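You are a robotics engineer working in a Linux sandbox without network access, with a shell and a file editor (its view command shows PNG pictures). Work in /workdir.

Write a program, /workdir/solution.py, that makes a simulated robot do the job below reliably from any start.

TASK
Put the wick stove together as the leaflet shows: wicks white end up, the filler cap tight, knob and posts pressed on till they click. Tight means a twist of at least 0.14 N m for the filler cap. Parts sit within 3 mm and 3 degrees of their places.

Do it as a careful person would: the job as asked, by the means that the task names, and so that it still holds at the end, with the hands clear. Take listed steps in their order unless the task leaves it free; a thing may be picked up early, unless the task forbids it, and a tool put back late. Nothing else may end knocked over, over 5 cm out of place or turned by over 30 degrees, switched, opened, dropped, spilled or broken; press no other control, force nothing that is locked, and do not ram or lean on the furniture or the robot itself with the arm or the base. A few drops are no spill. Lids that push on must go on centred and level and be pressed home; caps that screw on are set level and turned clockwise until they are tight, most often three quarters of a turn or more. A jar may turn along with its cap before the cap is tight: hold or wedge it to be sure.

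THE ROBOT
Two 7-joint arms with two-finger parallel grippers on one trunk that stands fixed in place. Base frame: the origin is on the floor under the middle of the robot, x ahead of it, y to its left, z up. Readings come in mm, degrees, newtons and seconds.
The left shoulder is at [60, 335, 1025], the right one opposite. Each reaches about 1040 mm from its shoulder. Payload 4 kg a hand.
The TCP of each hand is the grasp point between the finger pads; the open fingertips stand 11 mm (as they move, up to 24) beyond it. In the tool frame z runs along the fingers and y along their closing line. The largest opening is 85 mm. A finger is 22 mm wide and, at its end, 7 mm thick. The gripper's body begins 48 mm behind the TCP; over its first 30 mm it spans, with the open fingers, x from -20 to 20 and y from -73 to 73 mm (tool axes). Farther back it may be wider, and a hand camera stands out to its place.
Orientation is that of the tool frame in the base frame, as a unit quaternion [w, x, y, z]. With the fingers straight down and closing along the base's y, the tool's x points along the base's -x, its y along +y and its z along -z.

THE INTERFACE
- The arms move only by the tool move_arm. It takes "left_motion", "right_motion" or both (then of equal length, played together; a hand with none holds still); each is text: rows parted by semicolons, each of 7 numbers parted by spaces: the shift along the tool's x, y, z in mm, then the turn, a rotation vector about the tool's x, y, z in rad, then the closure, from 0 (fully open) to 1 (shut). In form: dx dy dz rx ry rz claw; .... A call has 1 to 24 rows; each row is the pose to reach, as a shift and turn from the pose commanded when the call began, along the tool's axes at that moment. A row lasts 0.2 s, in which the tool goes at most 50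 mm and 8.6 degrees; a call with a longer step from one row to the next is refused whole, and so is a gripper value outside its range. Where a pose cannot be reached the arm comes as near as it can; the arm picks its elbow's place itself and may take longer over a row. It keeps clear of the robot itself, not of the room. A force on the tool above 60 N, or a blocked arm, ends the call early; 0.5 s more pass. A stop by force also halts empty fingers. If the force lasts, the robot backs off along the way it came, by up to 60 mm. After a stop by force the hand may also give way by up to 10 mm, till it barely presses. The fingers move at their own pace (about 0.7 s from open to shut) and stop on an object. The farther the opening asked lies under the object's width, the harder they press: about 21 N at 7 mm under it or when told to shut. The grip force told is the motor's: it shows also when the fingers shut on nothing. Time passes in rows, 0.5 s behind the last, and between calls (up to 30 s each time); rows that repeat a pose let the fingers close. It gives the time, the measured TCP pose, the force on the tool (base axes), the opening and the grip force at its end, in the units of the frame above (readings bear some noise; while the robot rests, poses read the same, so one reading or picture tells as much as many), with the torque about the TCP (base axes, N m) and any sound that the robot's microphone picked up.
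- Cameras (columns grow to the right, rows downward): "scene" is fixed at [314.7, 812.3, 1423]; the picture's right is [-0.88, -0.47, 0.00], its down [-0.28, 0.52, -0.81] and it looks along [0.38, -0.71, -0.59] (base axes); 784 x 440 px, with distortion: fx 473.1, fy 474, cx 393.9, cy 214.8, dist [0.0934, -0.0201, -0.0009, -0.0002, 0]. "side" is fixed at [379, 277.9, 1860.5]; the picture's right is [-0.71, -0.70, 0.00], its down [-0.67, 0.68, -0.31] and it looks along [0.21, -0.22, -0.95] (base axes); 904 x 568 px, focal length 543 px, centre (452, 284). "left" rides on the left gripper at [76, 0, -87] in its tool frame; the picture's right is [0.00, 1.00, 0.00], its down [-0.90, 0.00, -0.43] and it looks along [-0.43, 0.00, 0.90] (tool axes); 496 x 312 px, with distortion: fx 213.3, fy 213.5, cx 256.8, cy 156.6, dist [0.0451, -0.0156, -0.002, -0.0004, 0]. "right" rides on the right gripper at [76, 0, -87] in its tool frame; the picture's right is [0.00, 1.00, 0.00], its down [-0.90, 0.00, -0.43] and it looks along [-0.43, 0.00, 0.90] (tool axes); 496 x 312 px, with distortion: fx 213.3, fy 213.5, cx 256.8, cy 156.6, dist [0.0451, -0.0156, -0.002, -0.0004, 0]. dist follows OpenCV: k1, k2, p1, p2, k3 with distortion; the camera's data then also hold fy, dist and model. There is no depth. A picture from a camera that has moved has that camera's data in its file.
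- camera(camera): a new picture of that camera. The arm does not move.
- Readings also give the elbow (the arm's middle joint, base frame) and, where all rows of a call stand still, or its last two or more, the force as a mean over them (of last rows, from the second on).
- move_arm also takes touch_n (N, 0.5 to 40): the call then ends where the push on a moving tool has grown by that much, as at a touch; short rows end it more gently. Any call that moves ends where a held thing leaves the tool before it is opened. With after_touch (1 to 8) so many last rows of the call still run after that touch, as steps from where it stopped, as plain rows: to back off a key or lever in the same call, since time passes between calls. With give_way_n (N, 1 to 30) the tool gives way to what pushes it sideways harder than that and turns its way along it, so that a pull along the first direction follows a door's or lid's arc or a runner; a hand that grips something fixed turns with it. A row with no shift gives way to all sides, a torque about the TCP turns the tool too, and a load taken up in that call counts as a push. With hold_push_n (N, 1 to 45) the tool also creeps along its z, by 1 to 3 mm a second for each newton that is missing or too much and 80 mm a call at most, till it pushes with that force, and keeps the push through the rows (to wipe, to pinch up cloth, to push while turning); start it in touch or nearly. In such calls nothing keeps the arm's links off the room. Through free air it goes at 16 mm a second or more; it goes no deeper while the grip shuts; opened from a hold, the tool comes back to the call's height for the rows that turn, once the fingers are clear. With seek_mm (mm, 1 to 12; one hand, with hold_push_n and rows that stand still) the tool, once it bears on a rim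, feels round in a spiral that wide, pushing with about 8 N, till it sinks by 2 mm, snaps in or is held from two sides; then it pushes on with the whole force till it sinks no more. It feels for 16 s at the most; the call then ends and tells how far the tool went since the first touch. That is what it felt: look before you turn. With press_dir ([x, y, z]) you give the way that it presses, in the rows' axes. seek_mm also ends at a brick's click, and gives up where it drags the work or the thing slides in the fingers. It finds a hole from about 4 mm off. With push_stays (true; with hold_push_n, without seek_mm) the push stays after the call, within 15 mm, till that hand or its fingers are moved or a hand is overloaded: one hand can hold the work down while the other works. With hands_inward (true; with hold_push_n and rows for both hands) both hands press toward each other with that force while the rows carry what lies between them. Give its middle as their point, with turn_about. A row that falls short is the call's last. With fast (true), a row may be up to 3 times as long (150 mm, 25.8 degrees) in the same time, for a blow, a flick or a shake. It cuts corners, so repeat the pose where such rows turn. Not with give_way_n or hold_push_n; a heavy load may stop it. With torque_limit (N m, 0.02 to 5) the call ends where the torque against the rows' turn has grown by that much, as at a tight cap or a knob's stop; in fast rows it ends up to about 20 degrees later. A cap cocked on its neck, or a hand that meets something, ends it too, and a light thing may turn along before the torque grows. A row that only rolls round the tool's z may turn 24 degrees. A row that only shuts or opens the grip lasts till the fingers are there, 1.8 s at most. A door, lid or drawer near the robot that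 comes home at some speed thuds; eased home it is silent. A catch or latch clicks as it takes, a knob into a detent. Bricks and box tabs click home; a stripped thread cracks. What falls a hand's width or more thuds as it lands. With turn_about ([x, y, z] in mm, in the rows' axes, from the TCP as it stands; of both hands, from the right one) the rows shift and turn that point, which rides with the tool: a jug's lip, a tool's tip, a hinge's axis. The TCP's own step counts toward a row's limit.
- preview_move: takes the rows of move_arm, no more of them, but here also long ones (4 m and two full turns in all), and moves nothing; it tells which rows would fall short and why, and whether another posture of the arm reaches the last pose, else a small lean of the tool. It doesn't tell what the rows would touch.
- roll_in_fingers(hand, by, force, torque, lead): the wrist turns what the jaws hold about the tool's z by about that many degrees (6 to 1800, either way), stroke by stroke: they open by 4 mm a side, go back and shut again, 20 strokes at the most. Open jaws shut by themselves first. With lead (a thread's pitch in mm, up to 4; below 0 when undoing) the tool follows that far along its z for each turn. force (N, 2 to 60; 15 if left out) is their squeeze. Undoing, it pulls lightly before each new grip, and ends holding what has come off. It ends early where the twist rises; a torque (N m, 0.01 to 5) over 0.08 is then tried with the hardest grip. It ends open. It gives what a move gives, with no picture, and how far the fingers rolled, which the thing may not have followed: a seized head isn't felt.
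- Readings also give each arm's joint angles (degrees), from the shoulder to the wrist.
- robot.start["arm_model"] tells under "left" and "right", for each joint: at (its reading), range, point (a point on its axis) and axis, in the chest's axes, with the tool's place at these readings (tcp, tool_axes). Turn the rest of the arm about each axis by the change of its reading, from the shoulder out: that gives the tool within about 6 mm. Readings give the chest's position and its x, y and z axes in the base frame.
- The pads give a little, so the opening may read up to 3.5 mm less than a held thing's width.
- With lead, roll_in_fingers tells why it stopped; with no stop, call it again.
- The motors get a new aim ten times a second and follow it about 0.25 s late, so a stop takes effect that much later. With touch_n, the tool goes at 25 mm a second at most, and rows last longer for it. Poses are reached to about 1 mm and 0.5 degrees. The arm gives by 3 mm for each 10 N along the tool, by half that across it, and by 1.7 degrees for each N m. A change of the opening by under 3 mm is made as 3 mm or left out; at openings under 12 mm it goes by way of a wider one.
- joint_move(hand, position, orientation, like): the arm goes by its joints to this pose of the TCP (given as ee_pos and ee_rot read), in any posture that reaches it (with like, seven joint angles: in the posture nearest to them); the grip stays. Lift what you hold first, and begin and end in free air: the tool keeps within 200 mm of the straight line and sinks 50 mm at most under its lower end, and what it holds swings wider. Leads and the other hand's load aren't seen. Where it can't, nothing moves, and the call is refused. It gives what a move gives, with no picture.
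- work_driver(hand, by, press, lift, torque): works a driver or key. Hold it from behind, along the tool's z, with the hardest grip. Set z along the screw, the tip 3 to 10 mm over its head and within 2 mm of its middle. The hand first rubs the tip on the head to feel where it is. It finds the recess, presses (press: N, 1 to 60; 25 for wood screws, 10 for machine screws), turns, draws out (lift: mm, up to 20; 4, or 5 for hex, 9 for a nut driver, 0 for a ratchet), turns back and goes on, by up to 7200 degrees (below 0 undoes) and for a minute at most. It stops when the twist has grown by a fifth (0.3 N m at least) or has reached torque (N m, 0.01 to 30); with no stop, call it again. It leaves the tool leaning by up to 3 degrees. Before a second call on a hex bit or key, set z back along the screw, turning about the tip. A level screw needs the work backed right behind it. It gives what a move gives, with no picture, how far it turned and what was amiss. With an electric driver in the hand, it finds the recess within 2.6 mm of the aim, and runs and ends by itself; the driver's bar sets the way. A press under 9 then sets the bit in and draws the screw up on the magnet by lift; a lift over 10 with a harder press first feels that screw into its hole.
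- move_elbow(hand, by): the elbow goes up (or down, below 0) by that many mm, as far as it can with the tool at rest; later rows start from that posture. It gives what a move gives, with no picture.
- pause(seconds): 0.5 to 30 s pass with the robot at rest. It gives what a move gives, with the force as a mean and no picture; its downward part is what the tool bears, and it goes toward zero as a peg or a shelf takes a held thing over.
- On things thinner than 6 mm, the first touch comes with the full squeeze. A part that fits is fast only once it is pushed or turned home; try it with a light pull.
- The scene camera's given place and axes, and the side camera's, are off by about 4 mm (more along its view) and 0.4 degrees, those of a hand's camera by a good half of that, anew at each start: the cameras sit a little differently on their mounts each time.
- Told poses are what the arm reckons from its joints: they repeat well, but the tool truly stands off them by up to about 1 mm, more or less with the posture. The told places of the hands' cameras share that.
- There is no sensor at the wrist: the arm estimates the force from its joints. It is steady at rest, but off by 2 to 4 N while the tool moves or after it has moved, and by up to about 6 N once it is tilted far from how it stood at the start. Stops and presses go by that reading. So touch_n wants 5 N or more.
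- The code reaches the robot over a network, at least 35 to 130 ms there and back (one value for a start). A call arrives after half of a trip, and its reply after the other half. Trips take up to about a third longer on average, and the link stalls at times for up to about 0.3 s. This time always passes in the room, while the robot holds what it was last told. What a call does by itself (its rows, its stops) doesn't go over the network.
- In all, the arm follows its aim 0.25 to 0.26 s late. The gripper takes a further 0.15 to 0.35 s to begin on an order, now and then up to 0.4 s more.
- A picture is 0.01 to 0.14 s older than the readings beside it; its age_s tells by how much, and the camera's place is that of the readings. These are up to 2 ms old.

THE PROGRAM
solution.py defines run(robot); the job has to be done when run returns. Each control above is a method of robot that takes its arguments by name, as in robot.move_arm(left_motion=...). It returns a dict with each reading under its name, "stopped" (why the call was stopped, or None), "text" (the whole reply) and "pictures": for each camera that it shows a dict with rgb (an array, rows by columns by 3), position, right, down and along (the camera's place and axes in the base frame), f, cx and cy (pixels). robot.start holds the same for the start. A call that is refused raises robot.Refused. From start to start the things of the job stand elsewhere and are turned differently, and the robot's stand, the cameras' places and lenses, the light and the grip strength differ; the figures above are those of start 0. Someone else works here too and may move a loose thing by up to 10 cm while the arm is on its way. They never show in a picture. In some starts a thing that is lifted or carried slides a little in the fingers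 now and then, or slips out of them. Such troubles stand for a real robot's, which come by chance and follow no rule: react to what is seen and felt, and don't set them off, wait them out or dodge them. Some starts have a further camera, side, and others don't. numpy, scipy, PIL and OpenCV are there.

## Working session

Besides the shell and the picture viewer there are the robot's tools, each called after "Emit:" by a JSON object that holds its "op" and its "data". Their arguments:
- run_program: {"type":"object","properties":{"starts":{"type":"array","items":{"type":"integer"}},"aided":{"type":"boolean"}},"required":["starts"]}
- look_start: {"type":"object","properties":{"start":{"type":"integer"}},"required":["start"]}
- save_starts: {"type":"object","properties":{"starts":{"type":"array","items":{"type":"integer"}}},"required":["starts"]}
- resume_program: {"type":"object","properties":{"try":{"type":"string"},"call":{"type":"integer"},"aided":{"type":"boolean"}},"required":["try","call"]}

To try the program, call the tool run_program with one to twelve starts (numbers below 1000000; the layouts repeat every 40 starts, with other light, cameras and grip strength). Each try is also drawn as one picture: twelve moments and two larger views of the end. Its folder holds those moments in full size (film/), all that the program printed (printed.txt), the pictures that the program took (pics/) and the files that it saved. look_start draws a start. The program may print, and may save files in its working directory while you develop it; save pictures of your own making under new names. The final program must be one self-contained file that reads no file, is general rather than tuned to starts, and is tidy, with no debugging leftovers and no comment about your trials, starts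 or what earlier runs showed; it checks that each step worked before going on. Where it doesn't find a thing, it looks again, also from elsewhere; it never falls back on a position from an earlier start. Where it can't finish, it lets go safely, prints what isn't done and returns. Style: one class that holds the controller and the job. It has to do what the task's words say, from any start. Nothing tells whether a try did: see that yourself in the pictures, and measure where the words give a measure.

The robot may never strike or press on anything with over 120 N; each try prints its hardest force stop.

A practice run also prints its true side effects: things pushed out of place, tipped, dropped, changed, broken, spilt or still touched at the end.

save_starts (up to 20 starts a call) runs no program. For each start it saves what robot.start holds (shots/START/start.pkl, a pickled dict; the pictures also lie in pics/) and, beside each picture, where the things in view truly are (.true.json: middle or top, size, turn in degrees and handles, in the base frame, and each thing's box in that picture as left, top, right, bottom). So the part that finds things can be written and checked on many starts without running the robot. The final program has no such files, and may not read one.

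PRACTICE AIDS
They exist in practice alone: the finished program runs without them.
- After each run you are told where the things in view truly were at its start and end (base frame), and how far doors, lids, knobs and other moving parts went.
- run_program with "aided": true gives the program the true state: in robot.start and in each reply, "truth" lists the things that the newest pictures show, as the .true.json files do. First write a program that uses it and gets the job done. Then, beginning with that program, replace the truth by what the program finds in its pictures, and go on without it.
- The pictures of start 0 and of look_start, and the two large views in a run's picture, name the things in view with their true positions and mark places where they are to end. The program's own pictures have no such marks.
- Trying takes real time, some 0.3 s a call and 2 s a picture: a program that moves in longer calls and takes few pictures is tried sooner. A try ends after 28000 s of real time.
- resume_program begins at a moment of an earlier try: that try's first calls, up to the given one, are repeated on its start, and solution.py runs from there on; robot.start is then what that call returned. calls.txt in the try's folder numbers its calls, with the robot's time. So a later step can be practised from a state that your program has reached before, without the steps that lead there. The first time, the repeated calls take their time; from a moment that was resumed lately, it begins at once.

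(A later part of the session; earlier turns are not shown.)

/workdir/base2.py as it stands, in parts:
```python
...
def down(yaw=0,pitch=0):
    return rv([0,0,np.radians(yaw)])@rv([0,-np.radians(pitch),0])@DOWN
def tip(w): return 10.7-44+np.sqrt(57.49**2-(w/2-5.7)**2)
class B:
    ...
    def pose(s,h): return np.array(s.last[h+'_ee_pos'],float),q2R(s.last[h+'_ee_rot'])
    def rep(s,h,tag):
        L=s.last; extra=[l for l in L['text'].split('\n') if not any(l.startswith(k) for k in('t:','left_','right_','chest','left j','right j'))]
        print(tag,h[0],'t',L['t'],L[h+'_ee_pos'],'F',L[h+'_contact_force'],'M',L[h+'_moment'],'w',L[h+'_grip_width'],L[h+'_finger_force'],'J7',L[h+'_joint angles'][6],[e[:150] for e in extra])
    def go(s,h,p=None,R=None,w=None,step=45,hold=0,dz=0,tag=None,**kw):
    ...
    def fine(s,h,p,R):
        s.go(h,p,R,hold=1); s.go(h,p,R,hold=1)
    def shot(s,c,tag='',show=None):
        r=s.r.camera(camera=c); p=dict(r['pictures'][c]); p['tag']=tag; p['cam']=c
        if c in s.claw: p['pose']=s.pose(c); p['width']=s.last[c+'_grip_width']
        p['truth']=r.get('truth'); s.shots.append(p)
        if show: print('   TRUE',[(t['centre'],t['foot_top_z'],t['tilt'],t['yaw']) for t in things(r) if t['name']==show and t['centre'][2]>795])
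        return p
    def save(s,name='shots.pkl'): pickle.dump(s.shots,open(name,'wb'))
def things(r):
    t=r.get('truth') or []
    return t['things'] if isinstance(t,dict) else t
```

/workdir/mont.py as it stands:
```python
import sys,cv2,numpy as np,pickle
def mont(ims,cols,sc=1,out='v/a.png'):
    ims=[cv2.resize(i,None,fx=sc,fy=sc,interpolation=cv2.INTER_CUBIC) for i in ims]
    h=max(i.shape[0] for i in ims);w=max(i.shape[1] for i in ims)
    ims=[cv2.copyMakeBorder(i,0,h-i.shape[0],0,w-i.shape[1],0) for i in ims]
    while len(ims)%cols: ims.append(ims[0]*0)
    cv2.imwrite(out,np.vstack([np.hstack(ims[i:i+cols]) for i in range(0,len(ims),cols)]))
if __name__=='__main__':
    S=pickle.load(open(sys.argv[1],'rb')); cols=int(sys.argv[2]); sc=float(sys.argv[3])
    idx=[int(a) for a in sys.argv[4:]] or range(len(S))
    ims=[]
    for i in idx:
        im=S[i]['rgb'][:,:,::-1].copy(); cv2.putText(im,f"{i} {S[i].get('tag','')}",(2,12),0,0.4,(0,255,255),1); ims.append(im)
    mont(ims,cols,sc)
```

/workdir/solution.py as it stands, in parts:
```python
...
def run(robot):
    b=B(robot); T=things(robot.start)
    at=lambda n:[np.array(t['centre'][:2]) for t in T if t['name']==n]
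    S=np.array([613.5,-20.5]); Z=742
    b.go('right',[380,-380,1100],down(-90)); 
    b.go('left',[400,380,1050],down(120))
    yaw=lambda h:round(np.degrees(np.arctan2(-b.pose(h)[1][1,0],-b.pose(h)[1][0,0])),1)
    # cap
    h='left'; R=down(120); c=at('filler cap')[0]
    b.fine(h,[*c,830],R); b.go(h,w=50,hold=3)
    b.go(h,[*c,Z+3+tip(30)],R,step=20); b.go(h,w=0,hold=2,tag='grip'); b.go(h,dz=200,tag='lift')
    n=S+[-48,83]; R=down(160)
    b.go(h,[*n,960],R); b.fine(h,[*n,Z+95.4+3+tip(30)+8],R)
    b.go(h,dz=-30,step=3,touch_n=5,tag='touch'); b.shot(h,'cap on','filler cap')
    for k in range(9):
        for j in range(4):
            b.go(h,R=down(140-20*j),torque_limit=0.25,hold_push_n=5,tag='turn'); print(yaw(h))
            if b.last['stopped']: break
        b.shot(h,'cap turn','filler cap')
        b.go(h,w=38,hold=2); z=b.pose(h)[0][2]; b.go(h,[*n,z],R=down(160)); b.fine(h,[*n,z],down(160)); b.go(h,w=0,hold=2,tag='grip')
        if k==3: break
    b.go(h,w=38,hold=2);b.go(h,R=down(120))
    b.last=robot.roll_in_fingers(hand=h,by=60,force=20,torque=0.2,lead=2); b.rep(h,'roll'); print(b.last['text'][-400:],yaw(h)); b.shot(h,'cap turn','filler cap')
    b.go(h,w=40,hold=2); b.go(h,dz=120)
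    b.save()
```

```bash
cd /workdir; tail -6 runs/008_start1/calls.txt | cut -c1-200; cat base2.py > solution.py; cat >> solution.py <<'EOF'
def run(robot):
    b=B(robot)
    S=np.array([613.5,-20.5]); Z=742;h='left';n=S+[-48,83]
    yaw=lambda h:round(np.degrees(np.arctan2(-b.pose(h)[1][1,0],-b.pose(h)[1][0,0])),1)
    b.go(h,[*n,900],down(155),w=38); b.go(h,[*n,858],step=20)
    tq=[0.2]*6+[0.3,0.4,0.6,0.9]
    for k in range(len(tq)):
        b.fine(h,[*n,857],down(155))
        b.last=robot.roll_in_fingers(hand=h,by=65,force=20,torque=tq[k],lead=2); b.rep(h,f'roll {tq[k]}'); print(yaw(h),list(b.last)[-5:]); b.shot(h,'cap turn','filler cap')
        b.go(h,w=38,hold=1)
    b.go(h,w=40,hold=2); b.go(h,dz=120)
    b.save()
EOF
```

```text
51 70.3 s move_arm
52 71.9 s move_arm
53 78.5 s roll_in_fingers
54 78.6 s camera
55 79.8 s move_arm
56 80.9 s move_arm
```

Emit:
{"op": "resume_program", "data": {"try": "008_start1", "call": 56, "aided": true}}

```text
start 1: the program ran to its end; ended at 208 s after 54 calls; force stops 0; side effects: none; picture: runs/009_start1/film.png
truly, at the start (base frame, mm): stove wick middle [434.0, 270.0, 774.0], turned -90.0 degrees; stove wick middle [434.0, 234.0, 774.0], turned -90.0 degrees; stove wick middle [434.0, 198.0, 774.0], turned -90.0 degrees; stove wick middle [434.0, 162.0, 774.0], turned -90.0 degrees; stove wick middle [474.0, 270.0, 774.0], turned -90.0 degrees; stove wick middle [474.0, 234.0, 774.0], turned -90.0 degrees; stove wick middle [474.0, 198.0, 774.0], turned -90.0 degrees; stove wick middle [474.0, 162.0, 774.0], turned -90.0 degrees; inner chimney middle [446.0, -44.0, 784.0], turned 94.0 degrees; outer chimney middle [621.0, -219.0, 787.0], turned 115.0 degrees; heat shield middle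 [649.0, -398.0, 794.0], turned 12.0 degrees; flame spreader middle [492.0, -446.0, 755.0], turned 140.0 degrees; pan support middle [668.0, 243.0, 752.0], turned 111.0 degrees; filler cap middle [404.0, 408.0, 750.0], turned -47.0 degrees; wick knob middle [456.0, 52.0, 750.0], turned -168.0 degrees; support post middle [554.0, -330.0, 824.0], turned -90.0 degrees
truly, at the end (base frame, mm): stove wick middle [434.0, 270.0, 774.0], turned -90.0 degrees; stove wick middle [434.0, 234.0, 774.0], turned -90.0 degrees; stove wick middle [434.0, 198.0, 774.0], turned -90.0 degrees; stove wick middle [434.0, 162.0, 774.0], turned -90.0 degrees; stove wick middle [474.0, 270.0, 774.0], turned -90.0 degrees; stove wick middle [474.0, 234.0, 774.0], turned -90.0 degrees; stove wick middle [474.0, 198.0, 774.0], turned -90.0 degrees; stove wick middle [474.0, 162.0, 774.0], turned -90.0 degrees; inner chimney middle [446.0, -44.0, 784.0], turned 94.0 degrees; outer chimney middle [621.0, -219.0, 787.0], turned 115.0 degrees; heat shield middle [649.0, -398.0, 794.0], turned 12.0 degrees; flame spreader middle [492.0, -446.0, 755.0], turned 140.0 degrees; pan support middle [668.0, 243.0, 752.0], turned 111.0 degrees; filler cap middle [566.0, 63.0, 835.0], turned 104.0 degrees; wick knob middle [456.0, 52.0, 750.0], turned -168.0 degrees; support post middle [554.0, -330.0, 824.0], turned -90.0 degrees
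truth', 'pictures']
   TRUE [([566.0, 63.0, 838.0], [830.0, 846.0], 0, -31.0)]
roll 0.2 l t 106.9 [566.4, 63.6, 856.8] F [-0.9, 0.4, -0.9] M [0.09, -0.26, -0.27] w 44.8 0.0 J7 47.5 ['fingers rolled: 65.0', 'strokes: 2']
90.2 ['chest axes', 'fingers rolled', 'strokes', 'truth', 'pictures']
   TRUE [([566.0, 63.0, 838.0], [830.0, 846.0], 0, -96.0)]
roll 0.2 l t 118.8 [566.6, 63.2, 856.6] F [-0.9, -0.3, 1.0] M [-0.06, -0.29, -0.17] w 44.8 0.0 J7 49.2 ['fingers rolled: 65.0', 'strokes: 2']
89.7 ['chest axes', 'fingers rolled', 'strokes', 'truth', 'pictures']
   TRUE [([566.0, 63.0, 837.0], [829.0, 845.0], 0, -161.0)]
roll 0.2 l t 131.2 [566.5, 63.7, 857.5] F [0.0, 0.3, 0.2] M [0.0, -0.17, -0.07] w 44.4 0.0 J7 48.8 ['fingers rolled: 65.0', 'strokes: 2']
90.2 ['chest axes', 'fingers rolled', 'strokes', 'truth', 'pictures']
   TRUE [([566.0, 63.0, 837.0], [829.0, 845.0], 0, 134.0)]
roll 0.2 l t 143.3 [565.7, 63.4, 856.8] F [-0.1, 1.0, 0.4] M [0.0, -0.25, -0.06] w 44.8 0.0 J7 49.1 ['fingers rolled: 65.0', 'strokes: 2']
89.9 ['chest axes', 'fingers rolled', 'strokes', 'truth', 'pictures']
   TRUE [([566.0, 63.0, 837.0], [829.0, 845.0], 0, 69.0)]
roll 0.2 l t 155.4 [566.4, 63.4, 856.5] F [-1.0, 0.5, 0.2] M [0.07, -0.31, -0.13] w 44.8 0.0 J7 49.2 ['fingers rolled: 65.0', 'strokes: 2']
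90.2 ['chest axes', 'fingers rolled', 'strokes', 'truth', 'pictures']
   TRUE [([566.0, 63.0, 836.0], [828.0, 844.0], 0, 4.0)]
roll 0.3 l t 167.4 [566.3, 63.6, 856.5] F [-0.6, 0.6, -0.3] M [0.05, -0.11, -0.12] w 45.2 0.2 J7 49.3 ['fingers rolled: 65.0', 'strokes: 2']
90.0 ['chest axes', 'fingers rolled', 'strokes', 'truth', 'pictures']
   TRUE [([566.0, 63.0, 836.0], [828.0, 844.0], 0, -61.0)]
roll 0.4 l t 179.5 [566.7, 63.6, 856.7] F [-0.3, 0.9, 0.3] M [-0.06, -0.18, -0.03] w 44.8 0.1 J7 49.7 ['fingers rolled: 65.0', 'strokes: 2']
89.8 ['chest axes', 'fingers rolled', 'strokes', 'truth', 'pictures']
   TRUE [([566.0, 63.0, 836.0], [828.0, 844.0], 0, -126.0)]
roll 0.6 l t 191.9 [565.8, 63.1, 856.4] F [-0.8, -0.5, 0.6] M [0.28, -0.38, -0.19] w 44.8 0.1 J7 49.6 ['fingers rolled: 65.0', 'strokes: 2']
89.8 ['chest axes', 'fingers rolled', 'strokes', 'truth', 'pictures']
   TRUE [([566.0, 63.0, 835.0], [827.0, 843.0], 0, 169.0)]
roll 0.9 l t 204.0 [566.4, 63.1, 857.1] F [0.0, 0.1, 0.4] M [0.07, -0.21, -0.1] w 44.4 0.2 J7 49.7 ['fingers rolled: 65.0', 'strokes: 2']
90.2 ['chest axes', 'fingers rolled', 'strokes', 'truth', 'pictures']
   TRUE [([566.0, 63.0, 835.0], [827.0, 843.0], 0, 104.0)]
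```

```bash
cd /workdir; cat base2.py > solution.py; cat >> solution.py <<'EOF'
def run(robot):
    b=B(robot)
    S=np.array([613.5,-20.5]); Z=742;h='left';n=S+[-48,83]
    yaw=lambda h:round(np.degrees(np.arctan2(-b.pose(h)[1][1,0],-b.pose(h)[1][0,0])),1)
    b.go(h,[*n,900],down(155),w=38); b.go(h,[*n,853],step=20)
    tq=0.2;c=0
    for k in range(16):
        b.fine(h,[*n,853],down(155))
        b.last=robot.roll_in_fingers(hand=h,by=65,force=20,torque=tq,lead=2); b.rep(h,f'roll {tq}'); print(yaw(h)); b.shot(h,'cap turn','filler cap')
        if b.last['fingers rolled']<60 or c: tq=[0.2,0.3,0.45,0.7,1.0,1.5][c];c+=1
        if c==6: break
        b.go(h,w=38,hold=1)
    b.go(h,w=40,hold=2); b.go(h,dz=120)
    b.save()
EOF
```

```text
(no output)
```

Emit:
{"op": "resume_program", "data": {"try": "009_start1", "call": 110, "aided": true}}

```text
start 1: the program ran to its end; ended at 307 s after 38 calls; force stops 0; side effects: none; picture: runs/010_start1/film.png
truly, at the start (base frame, mm): stove wick middle [434.0, 270.0, 774.0], turned -90.0 degrees; stove wick middle [434.0, 234.0, 774.0], turned -90.0 degrees; stove wick middle [434.0, 198.0, 774.0], turned -90.0 degrees; stove wick middle [434.0, 162.0, 774.0], turned -90.0 degrees; stove wick middle [474.0, 270.0, 774.0], turned -90.0 degrees; stove wick middle [474.0, 234.0, 774.0], turned -90.0 degrees; stove wick middle [474.0, 198.0, 774.0], turned -90.0 degrees; stove wick middle [474.0, 162.0, 774.0], turned -90.0 degrees; inner chimney middle [446.0, -44.0, 784.0], turned 94.0 degrees; outer chimney middle [621.0, -219.0, 787.0], turned 115.0 degrees; heat shield middle [649.0, -398.0, 794.0], turned 12.0 degrees; flame spreader middle [492.0, -446.0, 755.0], turned 140.0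 degrees; pan support middle [668.0, 243.0, 752.0], turned 111.0 degrees; filler cap middle [404.0, 408.0, 750.0], turned -47.0 degrees; wick knob middle [456.0, 52.0, 750.0], turned -168.0 degrees; support post middle [554.0, -330.0, 824.0], turned -90.0 degrees
truly, at the end (base frame, mm): stove wick middle [434.0, 270.0, 774.0], turned -90.0 degrees; stove wick middle [434.0, 234.0, 774.0], turned -90.0 degrees; stove wick middle [434.0, 198.0, 774.0], turned -90.0 degrees; stove wick middle [434.0, 162.0, 774.0], turned -90.0 degrees; stove wick middle [474.0, 270.0, 774.0], turned -90.0 degrees; stove wick middle [474.0, 234.0, 774.0], turned -90.0 degrees; stove wick middle [474.0, 198.0, 774.0], turned -90.0 degrees; stove wick middle [474.0, 162.0, 774.0], turned -90.0 degrees; inner chimney middle [446.0, -44.0, 784.0], turned 94.0 degrees; outer chimney middle [621.0, -219.0, 787.0], turned 115.0 degrees; heat shield middle [649.0, -398.0, 794.0], turned 12.0 degrees; flame spreader middle [492.0, -446.0, 755.0], turned 140.0 degrees; pan support middle [668.0, 243.0, 752.0], turned 111.0 degrees; filler cap middle [566.0, 63.0, 834.0], turned -8.0 degrees; wick knob middle [456.0, 52.0, 750.0], turned -168.0 degrees; support post middle [554.0, -330.0, 824.0], turned -90.0 degrees
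roll 0.2 l t 220.3 [566.2, 63.9, 852.5] F [-0.7, 0.5, 0.0] M [0.04, -0.09, -0.05] w 44.8 0.1 J7 48.7 ['fingers rolled: 65.0', 'strokes: 2']
90.2
   TRUE [([566.0, 63.0, 834.0], [826.0, 842.0], 0, 39.0)]
roll 0.2 l t 238.2 [566.6, 62.6, 853.1] F [-0.7, -0.1, 0.5] M [0.18, -0.23, -0.08] w 44.8 0.0 J7 1.8 ['fingers rolled: 32.0', 'strokes: 2', 'stopped: the twist at the wrist rose to the torque asked for']
145.1
   TRUE [([566.0, 63.0, 834.0], [826.0, 842.0], 0, 3.0)]
roll 0.2 l t 253.3 [565.3, 63.4, 852.9] F [-0.9, 1.1, 0.2] M [-0.07, -0.39, 0.01] w 44.8 0.1 J7 -1.6 ['fingers rolled: 2.0', 'strokes: 2', 'stopped: the twist at the wrist rose to the torque asked for']
149.4
   TRUE [([566.0, 63.0, 834.0], [826.0, 842.0], 0, -8.0)]
roll 0.3 l t 268.2 [565.3, 63.4, 853.9] F [-1.5, 0.7, 0.1] M [0.15, -0.41, -0.11] w 44.8 0.1 J7 -4.6 ['fingers rolled: 1.0', 'strokes: 2', 'stopped: the twist at the wrist rose to the torque asked for']
152.7
   TRUE [([566.0, 63.0, 834.0], [826.0, 842.0], 0, -8.0)]
roll 0.45 l t 280.2 [567.1, 64.1, 853.2] F [-0.9, 0.4, 0.1] M [0.08, -0.14, -0.04] w 44.8 0.0 J7 49.7 ['fingers rolled: 65.0', 'strokes: 2']
89.8
   TRUE [([566.0, 63.0, 834.0], [826.0, 842.0], 0, -8.0)]
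roll 0.7 l t 292.2 [566.4, 63.5, 853.6] F [-0.6, 0.7, -0.2] M [0.02, -0.21, -0.06] w 44.8 0.1 J7 48.9 ['fingers rolled: 65.0', 'strokes: 2']
90.1
   TRUE [([566.0, 63.0, 834.0], [826.0, 842.0], 0, -8.0)]
roll 1.0 l t 304.1 [566.6, 63.1, 853.0] F [0.6, 0.3, 0.4] M [0.04, 0.03, -0.17] w 44.8 0.1 J7 49.5 ['fingers rolled: 65.0', 'strokes: 2']
90.1
   TRUE [([566.0, 63.0, 834.0], [826.0, 842.0], 0, -8.0)]
```

```bash
cd /workdir; cat base2.py > solution.py; cat >> solution.py <<'EOF'
def run(robot):
    b=B(robot); 
    S=np.array([613.5,-20.5]); Z=742
    b.go('left',[400,380,1100],down(120),w=85)
    h='right'
    def place(name,n,R,zb,ztcp,w):
        b.go(h,[*n,zb+ztcp+130],R); b.fine(h,[*n,zb+ztcp+28],R); b.shot(h,name+' over',name)
        b.go(h,dz=-33,step=4,touch_n=5,tag='touch'); b.shot(h,name+' in',name)
        b.go(h,w=w,hold=2); b.go(h,dz=40,step=20); b.go(h,dz=80); b.shot(h,name+' left',name)
    R=down(-150); c=np.array([446,-44.])
    b.go(h,[*c,1000],R,w=85); b.fine(h,[*c,880],R); b.shot(h,'above'); zt=58+tip(58)
    b.go(h,[*c,Z+zt],R,step=20); b.go(h,w=0,hold=2,tag='grip'); b.go(h,dz=230,tag='lift'); b.shot(h,'held','inner chimney')
    place('inner chimney',S,R,848,zt,75)
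    c=np.array([492,-446.]); zt=11+tip(12)
    b.go(h,[*c,1100],R,w=35); b.fine(h,[*c,850],R); b.shot(h,'above')
    b.go(h,[*c,Z+zt],R,step=20); b.go(h,w=0,hold=2,tag='grip'); b.go(h,dz=280,tag='lift'); b.shot(h,'held','flame spreader')
    place('flame spreader',S,R,927,zt,30)
    R=down(-180); off=np.array([0,-48.2]); c=np.array([621,-219.])+off; zt=90-20+tip(2)
    b.go(h,[*c,1100],R,w=25); b.fine(h,[*c,900],R); b.shot(h,'above')
    b.go(h,[*c,Z+zt],R,step=20); b.go(h,w=0,hold=2,tag='grip'); b.go(h,dz=240,tag='lift'); b.shot(h,'held','outer chimney')
    place('outer chimney',S+off,R,848,zt,10)
    off=np.array([0,-63.3]); c=np.array([649,-398.])+off; zt=105-15+tip(2)
    b.go(h,[*c,1100],R,w=25); b.fine(h,[*c,920],R); b.shot(h,'above')
    b.go(h,[*c,Z+zt],R,step=20); b.go(h,w=0,hold=2,tag='grip'); b.go(h,dz=240,tag='lift'); b.shot(h,'held','heat shield')
    place('heat shield',S+off,R,848,zt,10)
    for k,a in enumerate((300,180,60)):
        R=down(-90); c=np.array([554,-330-40*k]); zt=128+tip(12)
        b.go(h,[*c,1100],R,w=30); b.fine(h,[*c,960],R); b.shot(h,'above')
        b.go(h,[*c,Z+zt],R,step=20); b.go(h,w=0,hold=2,tag='grip'); b.go(h,dz=230,tag='lift'); b.shot(h,'held','support post')
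        R=down({300:-60,180:-180,60:-120}[a]); n=S+90*np.array([np.cos(np.radians(a)),np.sin(np.radians(a))])
        b.go(h,[*n,1120],R); b.fine(h,[*n,Z+77+8+zt],R); b.shot(h,'over','support post')
        b.go(h,dz=-40,step=4,touch_n=5,tag='touch'); b.shot(h,'in','support post')
        for f in (12,16,20,25):
            b.go(h,hold=4,hold_push_n=f,tag=f'push {f}')
            if 'snap' in b.last['text']: break
        b.shot(h,'in','support post')
        b.go(h,w=30,hold=2); b.go(h,dz=120)
    b.go(h,[380,-380,1100],down(-90))
    h='left'; c=np.array([668,243.]); fin=111+0.; # fins at yaw+60k
    u=np.array([np.cos(np.radians(fin+60)),np.sin(np.radians(fin+60))]); R=down(fin+60); zt=4+tip(4)
    b.go(h,[*(c+42*u),1100],R,w=22); b.fine(h,[*(c+42*u),850],R); b.shot(h,'above')
    b.go(h,[*(c+42*u),Z+zt],R,step=20); b.go(h,w=0,hold=2,tag='grip'); b.go(h,dz=80,tag='lift'); b.go(h,dz=180,tag='lift'); b.shot(h,'held','pan support')
    R=down(150); u=np.array([np.cos(np.radians(150)),np.sin(np.radians(150))])
    b.go(h,[*(S+42*u),1030],R);b.fine(h,[*(S+42*u),975+zt],R); b.shot(h,'over','pan support')
    b.go(h,dz=-33,step=4,touch_n=5,tag='touch'); b.shot(h,'in','pan support')
    b.go(h,w=20,hold=2); b.go(h,dz=140); b.shot(h,'end','pan support')
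    b.save()
EOF
```

```text
(no output)
```

Emit:
{"op": "resume_program", "data": {"try": "007_start1", "call": 88, "aided": true}}

```text
start 1: the program ran to its end; ended at 318 s after 154 calls; force stops 0; side effects: none; picture: runs/011_start1/film.png
truly, at the start (base frame, mm): stove wick middle [434.0, 270.0, 774.0], turned -90.0 degrees; stove wick middle [434.0, 234.0, 774.0], turned -90.0 degrees; stove wick middle [434.0, 198.0, 774.0], turned -90.0 degrees; stove wick middle [434.0, 162.0, 774.0], turned -90.0 degrees; stove wick middle [474.0, 270.0, 774.0], turned -90.0 degrees; stove wick middle [474.0, 234.0, 774.0], turned -90.0 degrees; stove wick middle [474.0, 198.0, 774.0], turned -90.0 degrees; stove wick middle [474.0, 162.0, 774.0], turned -90.0 degrees; inner chimney middle [446.0, -44.0, 784.0], turned 94.0 degrees; outer chimney middle [621.0, -219.0, 787.0], turned 115.0 degrees; heat shield middle [649.0, -398.0, 794.0], turned 12.0 degrees; flame spreader middle [492.0, -446.0, 755.0], turned 140.0 degrees; pan support middle [668.0, 243.0, 752.0], turned 111.0 degrees; filler cap middle [404.0, 408.0, 750.0], turned -47.0 degrees; wick knob middle [456.0, 52.0, 750.0], turned -168.0 degrees; support post middle [554.0, -330.0, 824.0], turned -90.0 degrees
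truly, at the end (base frame, mm): stove wick middle [434.0, 270.0, 774.0], turned -90.0 degrees; stove wick middle [434.0, 234.0, 774.0], turned -90.0 degrees; stove wick middle [434.0, 198.0, 774.0], turned -90.0 degrees; stove wick middle [649.0, -6.0, 836.0], turned -103.0 degrees; stove wick middle [474.0, 270.0, 774.0], turned -90.0 degrees; stove wick middle [474.0, 234.0, 774.0], turned -90.0 degrees; stove wick middle [474.0, 198.0, 774.0], turned -90.0 degrees; stove wick middle [628.0, 15.0, 836.0], turned -79.0 degrees; inner chimney middle [603.0, -9.0, 899.0], turned 98.0 degrees; outer chimney middle [614.0, -19.0, 894.0], turned 114.0 degrees; heat shield middle [614.0, -20.0, 901.0], turned 12.0 degrees; flame spreader middle [492.0, -446.0, 755.0], turned 140.0 degrees; pan support middle [670.0, 243.0, 752.0], turned 111.0 degrees; filler cap middle [566.0, 63.0, 840.0], turned -94.0 degrees; wick knob middle [566.0, -103.0, 839.0], turned -168.0 degrees; support post middle [927.0, -368.0, 736.0], turned -48.0 degrees
6.3, 852.6] F [-1.3, -3.0, 20.8] M [0.84, 0.04, -0.03] w 0.0 22.4 J7 97.7 []
   TRUE []
grip r t 242.3 [553.7, -369.6, 894.2] F [0.8, -1.1, 0.2] M [0.22, 0.09, 0.15] w 12.0 27.9 J7 96.0 []
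lift r t 244.1 [553.2, -372.1, 1124.2] F [0.7, -1.8, -1.3] M [0.35, 0.16, -0.06] w 12.0 28.0 J7 95.6 []
   TRUE []
   TRUE []
touch r t 251.8 [523.9, -20.1, 957.5] F [0.1, -0.9, 2.2] M [0.19, -0.08, 0.04] w 12.0 28.2 J7 -27.0 ["stopped in row 8 (right hand): the force on the tool changed by as much as was asked; the commanded pose now lies on the row's line, as far along as t"]
   TRUE []
push 12 r t 253.4 [524.2, -19.9, 957.3] F [-0.6, -1.5, 12.2] M [0.08, 0.02, 0.06] w 12.0 27.9 J7 -27.0 []
push 16 r t 254.9 [524.6, -19.7, 957.0] F [-0.5, -2.0, 15.9] M [0.07, 0.18, -0.04] w 12.0 27.2 J7 -27.0 []
push 20 r t 256.5 [523.9, -19.9, 956.0] F [-4.3, -3.6, 19.4] M [-0.03, 0.01, -0.03] w 12.0 28.0 J7 -27.0 ['heard: snap']
   TRUE []
grip r t 268.3 [553.9, -410.2, 893.8] F [0.1, -3.4, 0.3] M [0.43, 0.02, -0.02] w 12.0 27.3 J7 100.4 []
lift r t 270.0 [554.1, -409.7, 1124.7] F [0.7, -0.8, -1.5] M [0.09, 0.11, 0.0] w 12.0 27.6 J7 99.6 []
   TRUE []
   TRUE []
touch r t 284.2 [641.2, -7.0, 1015.0] F [2.8, 0.0, 2.0] M [-0.02, 0.29, 0.0] w 11.6 27.6 J7 36.8 ["stopped in row 7 (right hand): the force on the tool changed by as much as was asked; the commanded pose now lies on the row's line, as far along as t"]
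   TRUE []
push 12 r t 285.8 [641.6, -6.3, 1001.7] F [0.7, -0.8, 5.4] M [-0.04, -0.08, 0.11] w 11.6 27.6 J7 37.0 []
push 16 r t 287.3 [641.9, -4.7, 1000.9] F [1.3, 1.2, 13.6] M [-0.13, -0.11, 0.04] w 11.6 28.1 J7 37.1 []
push 20 r t 288.9 [642.3, -3.3, 1000.5] F [1.8, 3.4, 18.6] M [-0.17, -0.09, 0.07] w 11.6 27.6 J7 37.2 []
push 25 r t 290.4 [642.6, -1.6, 999.9] F [2.1, 5.5, 24.6] M [-0.01, -0.18, 0.13] w 11.6 28.3 J7 37.3 []
   TRUE []
grip l t 306.5 [625.8, 249.7, 771.0] F [-0.1, 0.5, 0.1] M [0.05, 0.02, -0.05] w 4.0 24.8 J7 -11.2 []
lift l t 307.9 [626.0, 249.5, 851.7] F [0.0, -0.3, 0.0] M [0.27, -0.12, 0.11] w 0.0 20.1 J7 -9.5 ['stopped in row 2 (left hand): the held thing left the tool; the commanded pose is now the measured one']
lift l t 308.6 [626.0, 249.6, 886.3] F [-0.7, 0.7, 0.2] M [0.0, -0.24, -0.17] w 0.0 20.3 J7 -8.7 ['stopped in row 1 (left hand): the held thing left the tool; the commanded pose is now the measured one']
   TRUE []
   TRUE []
touch l t 314.9 [576.8, -0.2, 969.0] F [0.3, 0.0, 0.1] M [0.06, -0.13, -0.15] w 0.0 19.9 J7 -10.1 []
   TRUE []
   TRUE []
```

```bash
cd /workdir; cut -c1-200 runs/011_start1/printed.txt | head -50;  python3 -c "
import pickle
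S=pickle.load(open('runs/011_start1/shots.pkl','rb')); print([(i,v['tag']) for i,v in enumerate(S)])"; python3 mont.py runs/011_start1/shots.pkl 5 0.65 0 1 2 3 4 5 6 7 10 11 12 13 14 15 16 17 18 19 20 21 22 26 27 35 36
```

```text
grip r t 126.2 [445.9, -44.1, 819.2] F [0.5, -1.4, 1.3] M [0.1, 0.04, 0.07] w 58.0 27.4 J7 1.2 []
lift r t 128.0 [446.0, -44.0, 1050.0] F [-2.1, -1.3, -0.3] M [0.22, -0.3, 0.07] w 58.0 27.7 J7 -2.9 []
   TRUE [([446.0, -44.0, 1016.0], [973.0, 1058.0], 0, 94.0)]
   TRUE [([614.0, -22.0, 919.0], [877.0, 962.0], 1, 94.0)]
touch r t 134.8 [613.5, -20.5, 926.1] F [-0.1, -0.3, 0.1] M [0.06, 0.01, 0.11] w 58.0 27.4 J7 5.2 ["stopped in row 9 (right hand): the force on the tool changed by as much as was asked; the commanded 
   TRUE [([614.0, -21.0, 892.0], [849.0, 934.0], 0, 94.0)]
   TRUE [([614.0, -21.0, 891.0], [849.0, 934.0], 0, 94.0)]
grip r t 148.5 [505.5, -446.7, 808.5] F [0.7, 0.3, 50.6] M [1.64, -2.45, 0.43] w 0.0 22.0 J7 61.6 []
lift r t 150.4 [525.0, -438.1, 1054.6] F [0.1, -1.1, -0.5] M [0.15, 0.0, -0.04] w 0.0 22.5 J7 48.9 []
   TRUE []
   TRUE []
touch r t 158.5 [614.2, -21.0, 956.4] F [-0.7, -2.1, 1.6] M [0.3, -0.07, 0.08] w 0.0 22.2 J7 2.5 []
   TRUE []
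   TRUE []
grip r t 172.3 [621.3, -267.1, 835.4] F [0.5, -1.5, 0.9] M [0.32, 0.21, 0.16] w 2.8 23.3 J7 -1.0 []
lift r t 174.2 [620.5, -267.2, 1075.9] F [-2.5, -1.9, -1.5] M [0.25, -0.43, 0.01] w 2.8 22.7 J7 -3.1 []
   TRUE [([621.0, -220.0, 1027.0], [982.0, 1073.0], 0, 114.0)]
   TRUE [([614.0, -22.0, 921.0], [876.0, 967.0], 0, 114.0)]
touch r t 180.9 [613.5, -68.3, 942.5] F [-0.3, -1.9, 1.1] M [0.3, -0.06, 0.21] w 2.8 23.5 J7 -21.3 ["stopped in row 9 (right hand): the force on the tool changed by as much as was asked; the commanded
   TRUE [([614.0, -21.0, 894.0], [849.0, 939.0], 0, 114.0)]
   TRUE [([614.0, -21.0, 894.0], [849.0, 939.0], 0, 114.0)]
grip r t 193.1 [648.9, -460.8, 856.6] F [0.3, 0.3, 1.1] M [-0.06, 0.21, 0.03] w 2.4 22.4 J7 18.2 []
lift r t 194.8 [648.3, -461.5, 1095.4] F [-1.2, -1.5, -2.0] M [0.07, -0.45, 0.2] w 2.4 22.3 J7 15.6 []
   TRUE [([647.0, -400.0, 1032.0], [978.0, 1086.0], 1, 12.0)]
   TRUE [([614.0, -22.0, 927.0], [873.0, 981.0], 1, 12.0)]
touch r t 203.2 [613.4, -83.2, 971.3] F [-0.3, -1.7, -2.3] M [0.16, 0.13, 0.13] w 2.4 23.0 J7 -19.8 ["stopped in row 8 (right hand): the force on the tool changed by as much as was asked; the commande
   TRUE [([613.0, -22.0, 908.0], [854.0, 963.0], 1, 12.0)]
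   TRUE [([614.0, -20.0, 901.0], [849.0, 954.0], 0, 12.0)]
grip r t 215.7 [554.3, -329.5, 894.1] F [0.5, -0.4, 0.6] M [0.01, 0.33, 0.02] w 12.0 27.6 J7 86.9 []
lift r t 217.4 [554.1, -328.7, 1123.8] F [0.2, -0.4, -0.5] M [0.26, -0.05, 0.11] w 12.0 27.9 J7 87.6 []
   TRUE [([554.0, -329.0, 1055.0], [972.0, 1137.0], 0, -90.0)]
None r t 219.4 [640.0, -135.7, 1120.4] F [-1.3, -2.0, -1.0] M [0.17, -0.22, 0.12] w 0.0 22.3 J7 96.8 ['right hand out of reach, approached as far as the arm can: row 6 (row 6: joint 6 at its end (1 is
   TRUE []
touch r t 224.6 [658.3, -98.3, 939.8] F [-1.3, -1.6, 0.8] M [0.28, -0.15, 0.14] w 0.0 22.9 J7 97.7 []
   TRUE []
push 12 r t 226.2 [658.3, -98.5, 915.8] F [-1.2, -1.7, 0.3] M [0.18, -0.14, 0.03] w 0.0 22.4 J7 97.6 []
push 16 r t 227.8 [658.2, -98.6, 885.8] F [-0.7, -1.4, 1.4] M [0.2, -0.13, 0.17] w 0.0 22.0 J7 97.4 []
push 20 r t 229.3 [658.3, -98.3, 859.0] F [0.0, -0.3, 0.8] M [0.11, -0.08, 0.14] w 0.0 22.2 J7 97.2 []
push 25 r t 230.9 [661.2, -96.3, 852.6] F [-1.3, -3.0, 20.8] M [0.84, 0.04, -0.03] w 0.0 22.4 J7 97.7 []
   TRUE []
grip r t 242.3 [553.7, -369.6, 894.2] F [0.8, -1.1, 0.2] M [0.22, 0.09, 0.15] w 12.0 27.9 J7 96.0 []
lift r t 244.1 [553.2, -372.1, 1124.2] F [0.7, -1.8, -1.3] M [0.35, 0.16, -0.06] w 12.0 28.0 J7 95.6 []
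   TRUE []
   TRUE []
touch r t 251.8 [523.9, -20.1, 957.5] F [0.1, -0.9, 2.2] M [0.19, -0.08, 0.04] w 12.0 28.2 J7 -27.0 ["stopped in row 8 (right hand): the force on the tool changed by as much as was asked; the commande
   TRUE []
push 12 r t 253.4 [524.2, -19.9, 957.3] F [-0.6, -1.5, 12.2] M [0.08, 0.02, 0.06] w 12.0 27.9 J7 -27.0 []
push 16 r t 254.9 [524.6, -19.7, 957.0] F [-0.5, -2.0, 15.9] M [0.07, 0.18, -0.04] w 12.0 27.2 J7 -27.0 []
push 20 r t 256.5 [523.9, -19.9, 956.0] F [-4.3, -3.6, 19.4] M [-0.03, 0.01, -0.03] w 12.0 28.0 J7 -27.0 ['heard: snap']
   TRUE []
[(0, 'above'), (1, 'held'), (2, 'inner chimney over'), (3, 'inner chimney in'), (4, 'inner chimney left'), (5, 'above'), (6, 'held'), (7, 'flame spreader over'), (8, 'flame spreader in'), (9, 'flame spreader left'), (10, 'above'), (11, 'held'), (12, 'outer chimney over'), (13, 'outer chimney in'), (14, 'outer chimney left'), (15, 'above'), (16, 'held'), (17, 'heat shield over'), (18, 'heat shield in'), (19, 'heat shield left'), (20, 'above'), (21, 'held'), (22, 'over'), (23, 'in'), (24, 'in'), (25, 'above'), (26, 'held'), (27, 'over'), (28, 'in'), (29, 'in'), (30, 'above'), (31, 'held'), (32, 'over'), (33, 'in'), (34, 'in'), (35, 'above'), (36, 'held'), (37, 'over'), (38, 'in'), (39, 'end')]
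```

View /workdir/v/a.png

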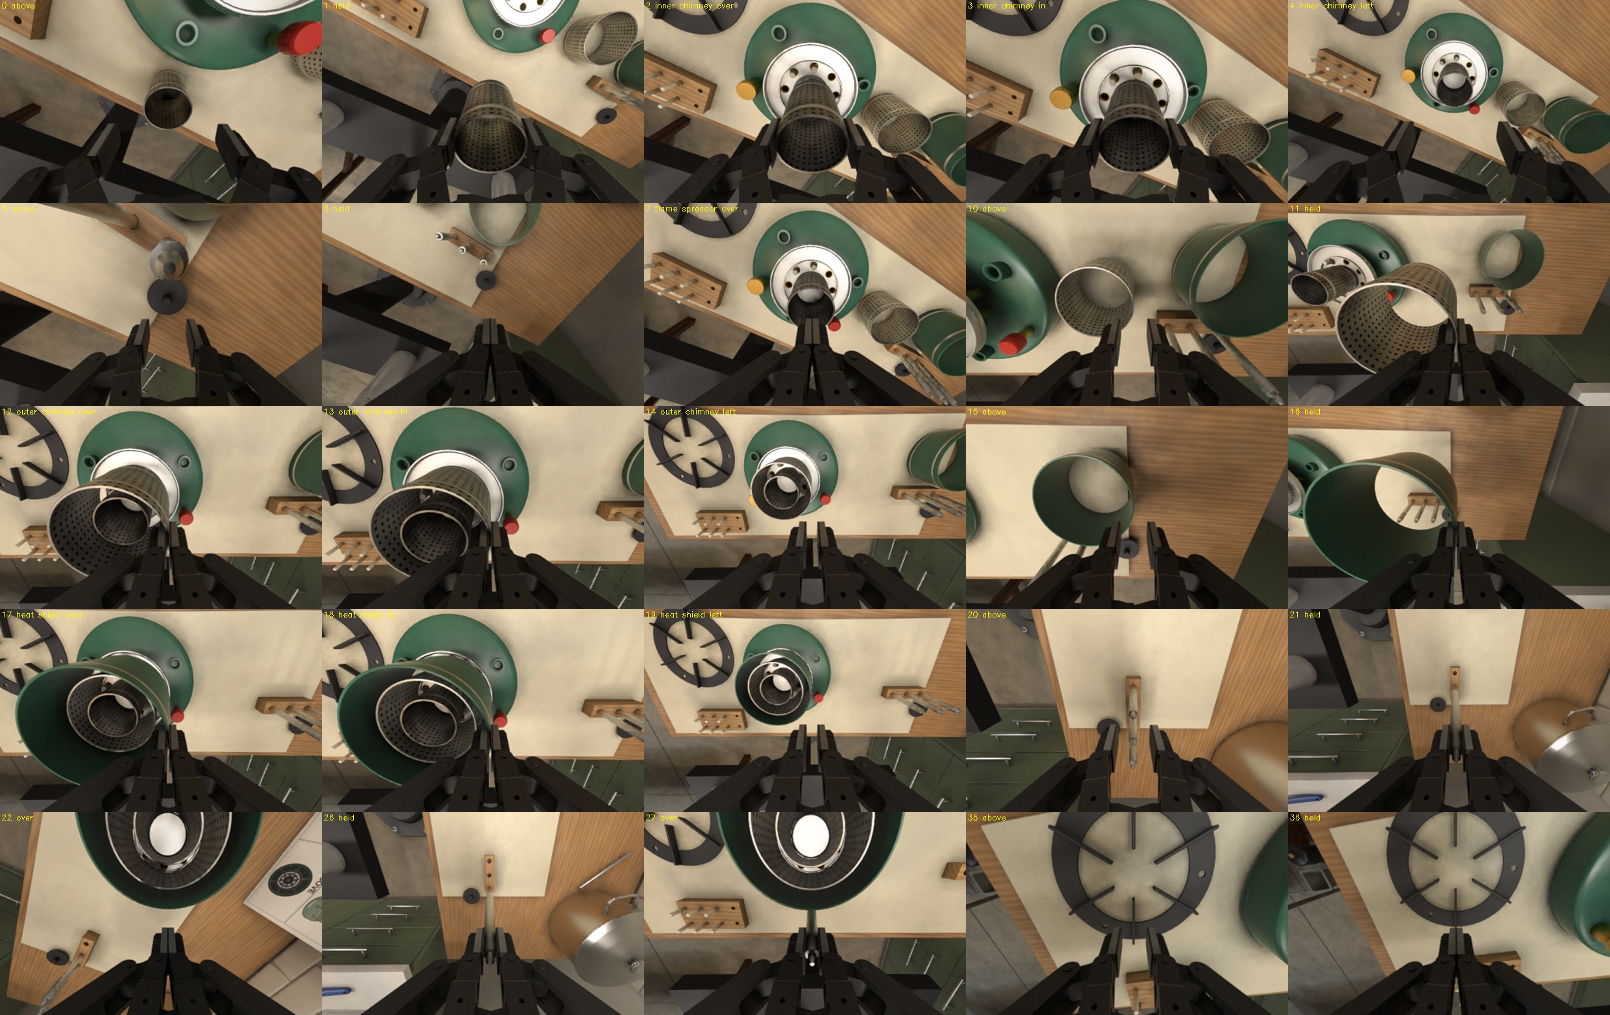

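```bash
cd /workdir; sed -n 60,95p runs/011_start1/calls.txt | head -3; grep -n "None r\|out of reach" runs/011_start1/printed.txt | cut -c1-700; ls runs/011_start1; python3 -c "
import json,glob
for f in sorted(glob.glob('runs/011_start1/pics/*'))[:6]: print(f)"
```

```text
60 82.3 s move_arm
61 83.8 s move_arm
62 83.8 s camera
32:None r t 219.4 [640.0, -135.7, 1120.4] F [-1.3, -2.0, -1.0] M [0.17, -0.22, 0.12] w 0.0 22.3 J7 96.8 ['right hand out of reach, approached as far as the arm can: row 6 (row 6: joint 6 at its end (1 is at the shoulder); short by 42.0 mm and 5.0 degrees)', 'heard: thud', 'stopped in row 6 (right hand): the held thing left the tool; the commanded pose is now the measured one']
calls.txt
film
film.png
pics
printed.txt
shots.pkl
solution.py
runs/011_start1/pics/107_left.json
runs/011_start1/pics/107_left.png
runs/011_start1/pics/114_right.json
runs/011_start1/pics/114_right.png
runs/011_start1/pics/118_right.json
runs/011_start1/pics/118_right.png
```

View /workdir/runs/011_start1/film.png

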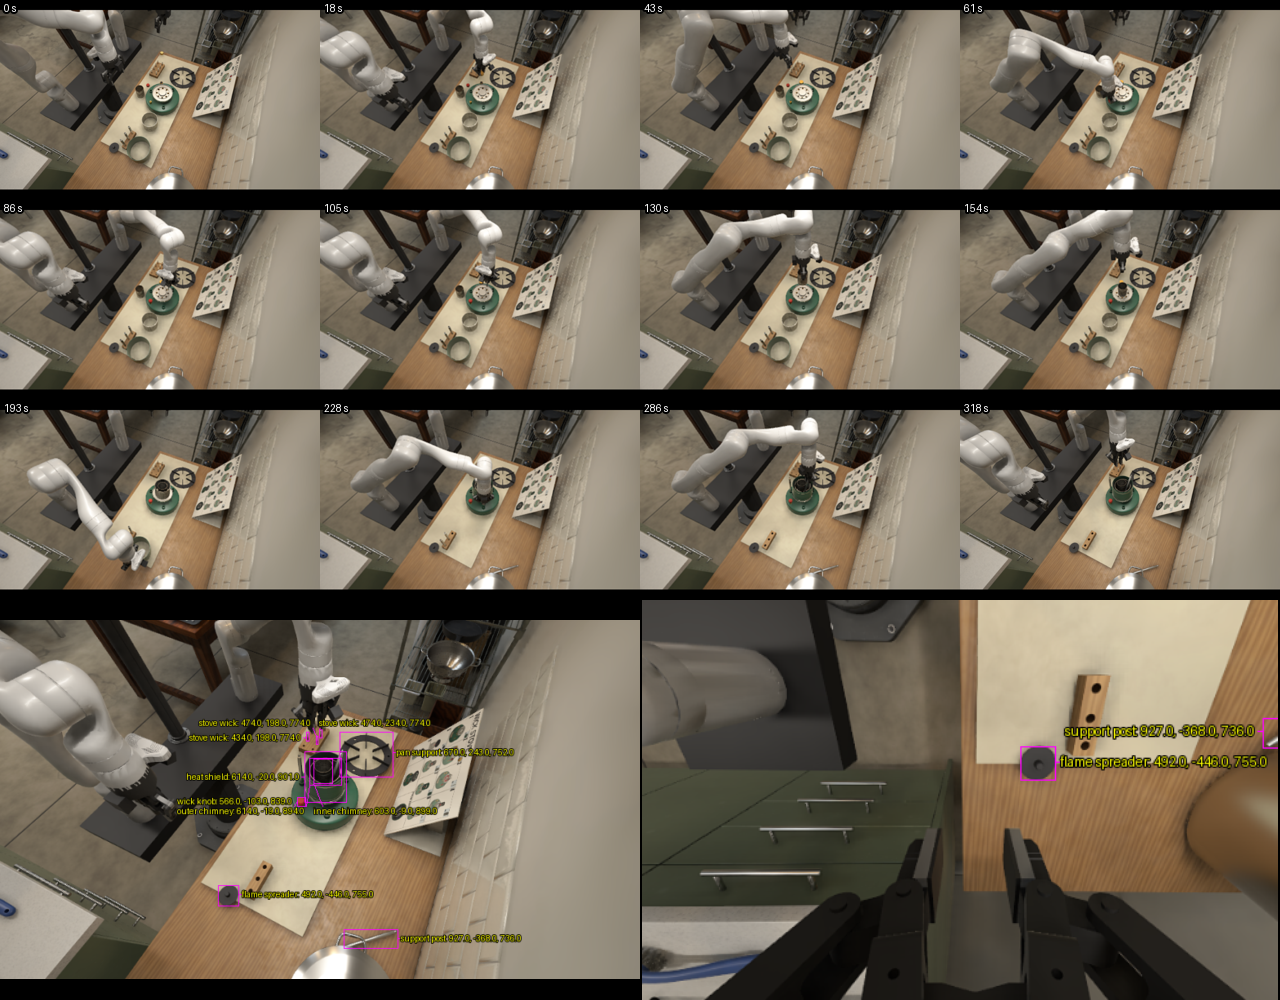

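```bash
cd /workdir; sed -i "s/ and t\['centre'\]\[2\]>795//" base2.py; cat base2.py > solution.py; cat >> solution.py <<'EOF'
def run(robot):
    b=B(robot); T=things(robot.start); Z=742
    b.go('right',[380,-380,1100],down(-90)); 
    b.go('left',[400,380,1050],down(120))
    h='left'
    def where():
        r=robot.camera(camera='scene'); t=[t for t in things(r) if t['name']=='pan support'][0]; print('   pan',t['centre'],t['tilt'],t['yaw'],t['foot_top_z'],t.get('handles'))
        return np.array(t['centre'][:2]),t['yaw']%60+120
    for mode in ('in','fin42','fin34','in2'):
        c,fin=where(); u=np.array([np.cos(np.radians(fin)),np.sin(np.radians(fin))])
        if mode[:2]=='in':
            R=down(fin+90); b.go(h,[*c,900],R,w=20); b.fine(h,[*c,850],R); b.go(h,[*c,Z+2+tip(34)],R,step=20)
            b.go(h,w=60 if mode=='in' else 85,hold=4,tag='spread')
        else:
            c=c+int(mode[3:])*u; R=down(fin); b.go(h,[*c,900],R,w=20); b.fine(h,[*c,850],R); b.go(h,[*c,Z+2+tip(4)],R,step=20)
            b.go(h,w=0,hold=3,tag='grip')
        b.last=robot.pause(seconds=1); b.rep(h,'pause'); b.shot(h,mode)
        for dz in (10,15,25):
            b.go(h,dz=dz,step=5,tag='lift'); where()
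        b.last=robot.pause(seconds=2); b.rep(h,'pause'); where(); b.shot(h,mode)
        if mode[:2]=='in':
            p,_=b.pose(h); b.go(h,p+[0,60,0],tag='side'); b.go(h,p,tag='side'); where()
        b.go(h,dz=-50,step=5,tag='down'); b.go(h,w=20,hold=2); b.go(h,dz=80)
    b.save()
EOF
```

```text
(no output)
```

Emit:
{"op": "run_program", "data": {"starts": [10], "aided": true}}

```text
start 10: the program ran to its end; ended at 107 s after 88 calls; force stops 0; side effects: none; picture: runs/012_start10/film.png
truly, at the start (base frame, mm): stove wick middle [384.0, 270.0, 774.0], turned -90.0 degrees; stove wick middle [384.0, 234.0, 774.0], turned -90.0 degrees; stove wick middle [384.0, 198.0, 774.0], turned -90.0 degrees; stove wick middle [384.0, 162.0, 774.0], turned -90.0 degrees; stove wick middle [424.0, 270.0, 774.0], turned -90.0 degrees; stove wick middle [424.0, 234.0, 774.0], turned -90.0 degrees; stove wick middle [424.0, 198.0, 774.0], turned -90.0 degrees; stove wick middle [424.0, 162.0, 774.0], turned -90.0 degrees; inner chimney middle [450.0, -434.0, 784.0], turned 175.0 degrees; outer chimney middle [657.0, -214.0, 787.0], turned -1.0 degrees; heat shield middle [595.0, -422.0, 794.0], turned 98.0 degrees; flame spreader middle [431.0, -292.0, 755.0], turned -54.0 degrees; pan support middle [615.0, 261.0, 752.0], turned -16.0 degrees; filler cap middle [443.0, 391.0, 750.0], turned 43.0 degrees; wick knob middle [558.0, -224.0, 750.0], turned -92.0 degrees; support post middle [504.0, -330.0, 824.0], turned -90.0 degrees
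truly, at the end (base frame, mm): stove wick middle [384.0, 270.0, 774.0], turned -90.0 degrees; stove wick middle [384.0, 234.0, 774.0], turned -90.0 degrees; stove wick middle [384.0, 198.0, 774.0], turned -90.0 degrees; stove wick middle [384.0, 162.0, 774.0], turned -90.0 degrees; stove wick middle [424.0, 270.0, 774.0], turned -90.0 degrees; stove wick middle [424.0, 234.0, 774.0], turned -90.0 degrees; stove wick middle [424.0, 198.0, 774.0], turned -90.0 degrees; stove wick middle [424.0, 162.0, 774.0], turned -90.0 degrees; inner chimney middle [450.0, -434.0, 784.0], turned 175.0 degrees; outer chimney middle [657.0, -214.0, 787.0], turned -1.0 degrees; heat shield middle [595.0, -422.0, 794.0], turned 98.0 degrees; flame spreader middle [431.0, -292.0, 755.0], turned -54.0 degrees; pan support middle [604.0, 265.0, 752.0], turned -16.0 degrees; filler cap middle [443.0, 391.0, 750.0], turned 43.0 degrees; wick knob middle [558.0, -224.0, 750.0], turned -92.0 degrees; support post middle [504.0, -330.0, 824.0], turned -90.0 degrees
] M [0.05, -0.45, 0.04] w 4.1 36.7 J7 3.6 []
   pan [616.0, 262.0, 752.0] 0 -16.0 [742.0, 762.0] None
grip l t 66.0 [582.5, 271.2, 767.9] F [-1.8, 0.3, 1.2] M [0.02, -0.29, 0.04] w 4.1 36.6 J7 3.5 []
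pause l t 67.6 [582.5, 271.2, 767.9] F [-1.8, 0.3, 1.4] M [0.01, -0.27, 0.03] w 4.1 37.1 J7 3.5 []
lift l t 69.0 [582.3, 271.6, 778.2] F [-1.9, 0.3, -3.5] M [0.08, -0.19, -0.13] w 4.1 36.4 J7 3.5 []
   pan [616.0, 262.0, 762.0] 0 -16.0 [752.0, 773.0] None
lift l t 70.5 [582.5, 271.7, 793.2] F [-2.3, 0.9, -3.5] M [-0.05, -0.28, -0.01] w 4.1 36.6 J7 3.7 []
   pan [616.0, 262.0, 777.0] 0 -16.0 [767.0, 788.0] None
lift l t 72.2 [583.1, 271.2, 817.9] F [-2.1, -1.6, -3.1] M [0.19, -0.34, 0.07] w 4.1 36.6 J7 3.9 []
   pan [616.0, 262.0, 802.0] 0 -16.0 [791.0, 812.0] None
pause l t 75.0 [582.8, 271.4, 817.9] F [-2.0, -1.6, -3.1] M [0.23, -0.32, 0.07] w 4.1 36.4 J7 3.9 []
   pan [616.0, 262.0, 802.0] 0 -16.0 [792.0, 812.0] None
down l t 77.8 [582.7, 271.1, 768.0] F [-1.2, -0.3, -0.4] M [0.04, -0.05, -0.1] w 4.1 36.9 J7 3.5 []
   pan [616.0, 262.0, 752.0] 0 -16.0 [742.0, 762.0] None
spread l t 90.1 [616.0, 261.8, 770.0] F [-2.7, -1.4, 2.7] M [0.13, -0.39, -0.22] w 86.9 0.2 J7 -70.8 []
pause l t 91.7 [616.0, 261.8, 770.0] F [-2.6, -1.5, 2.8] M [0.14, -0.38, -0.22] w 86.9 0.2 J7 -70.8 []
lift l t 92.8 [615.3, 261.9, 777.8] F [0.0, -0.1, 0.8] M [-0.01, 0.05, -0.26] w 85.2 0.1 J7 -71.0 []
   pan [616.0, 262.0, 752.0] 0 -16.0 [742.0, 762.0] None
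lift l t 94.4 [615.3, 262.0, 792.9] F [0.0, 0.6, 0.8] M [-0.03, -0.04, -0.14] w 85.2 0.0 J7 -71.2 []
   pan [616.0, 262.0, 752.0] 0 -16.0 [742.0, 762.0] None
lift l t 96.3 [615.5, 261.4, 818.2] F [-1.7, 0.3, -1.7] M [-0.13, -0.33, 0.06] w 85.2 0.1 J7 -71.6 []
   pan [616.0, 262.0, 752.0] 0 -16.0 [742.0, 762.0] None
pause l t 99.0 [615.5, 261.4, 817.9] F [-1.7, 0.4, -1.7] M [-0.14, -0.33, 0.05] w 85.2 0.0 J7 -71.6 []
   pan [616.0, 262.0, 752.0] 0 -16.0 [742.0, 762.0] None
side l t 100.5 [615.9, 321.5, 817.6] F [-2.3, -1.8, 1.0] M [0.29, -0.32, -0.03] w 85.2 0.0 J7 -65.5 []
side l t 101.5 [615.3, 261.8, 817.6] F [-2.5, 0.3, 0.0] M [-0.1, -0.21, -0.14] w 85.2 0.0 J7 -71.6 []
   pan [616.0, 262.0, 752.0] 0 -16.0 [742.0, 762.0] None
down l t 104.2 [615.9, 261.9, 772.5] F [-4.6, 0.6, 7.4] M [-0.03, -0.49, -0.01] w 85.7 0.7 J7 -70.5 []
None l t 106.4 [625.9, 259.9, 785.5] F [-4.2, -1.1, 1.8] M [0.29, -0.34, -0.05] w 19.6 0.1 J7 -70.9 ['stopped in row 1 (left hand): the held thing left the tool; the commanded pose is now the measured one']
```

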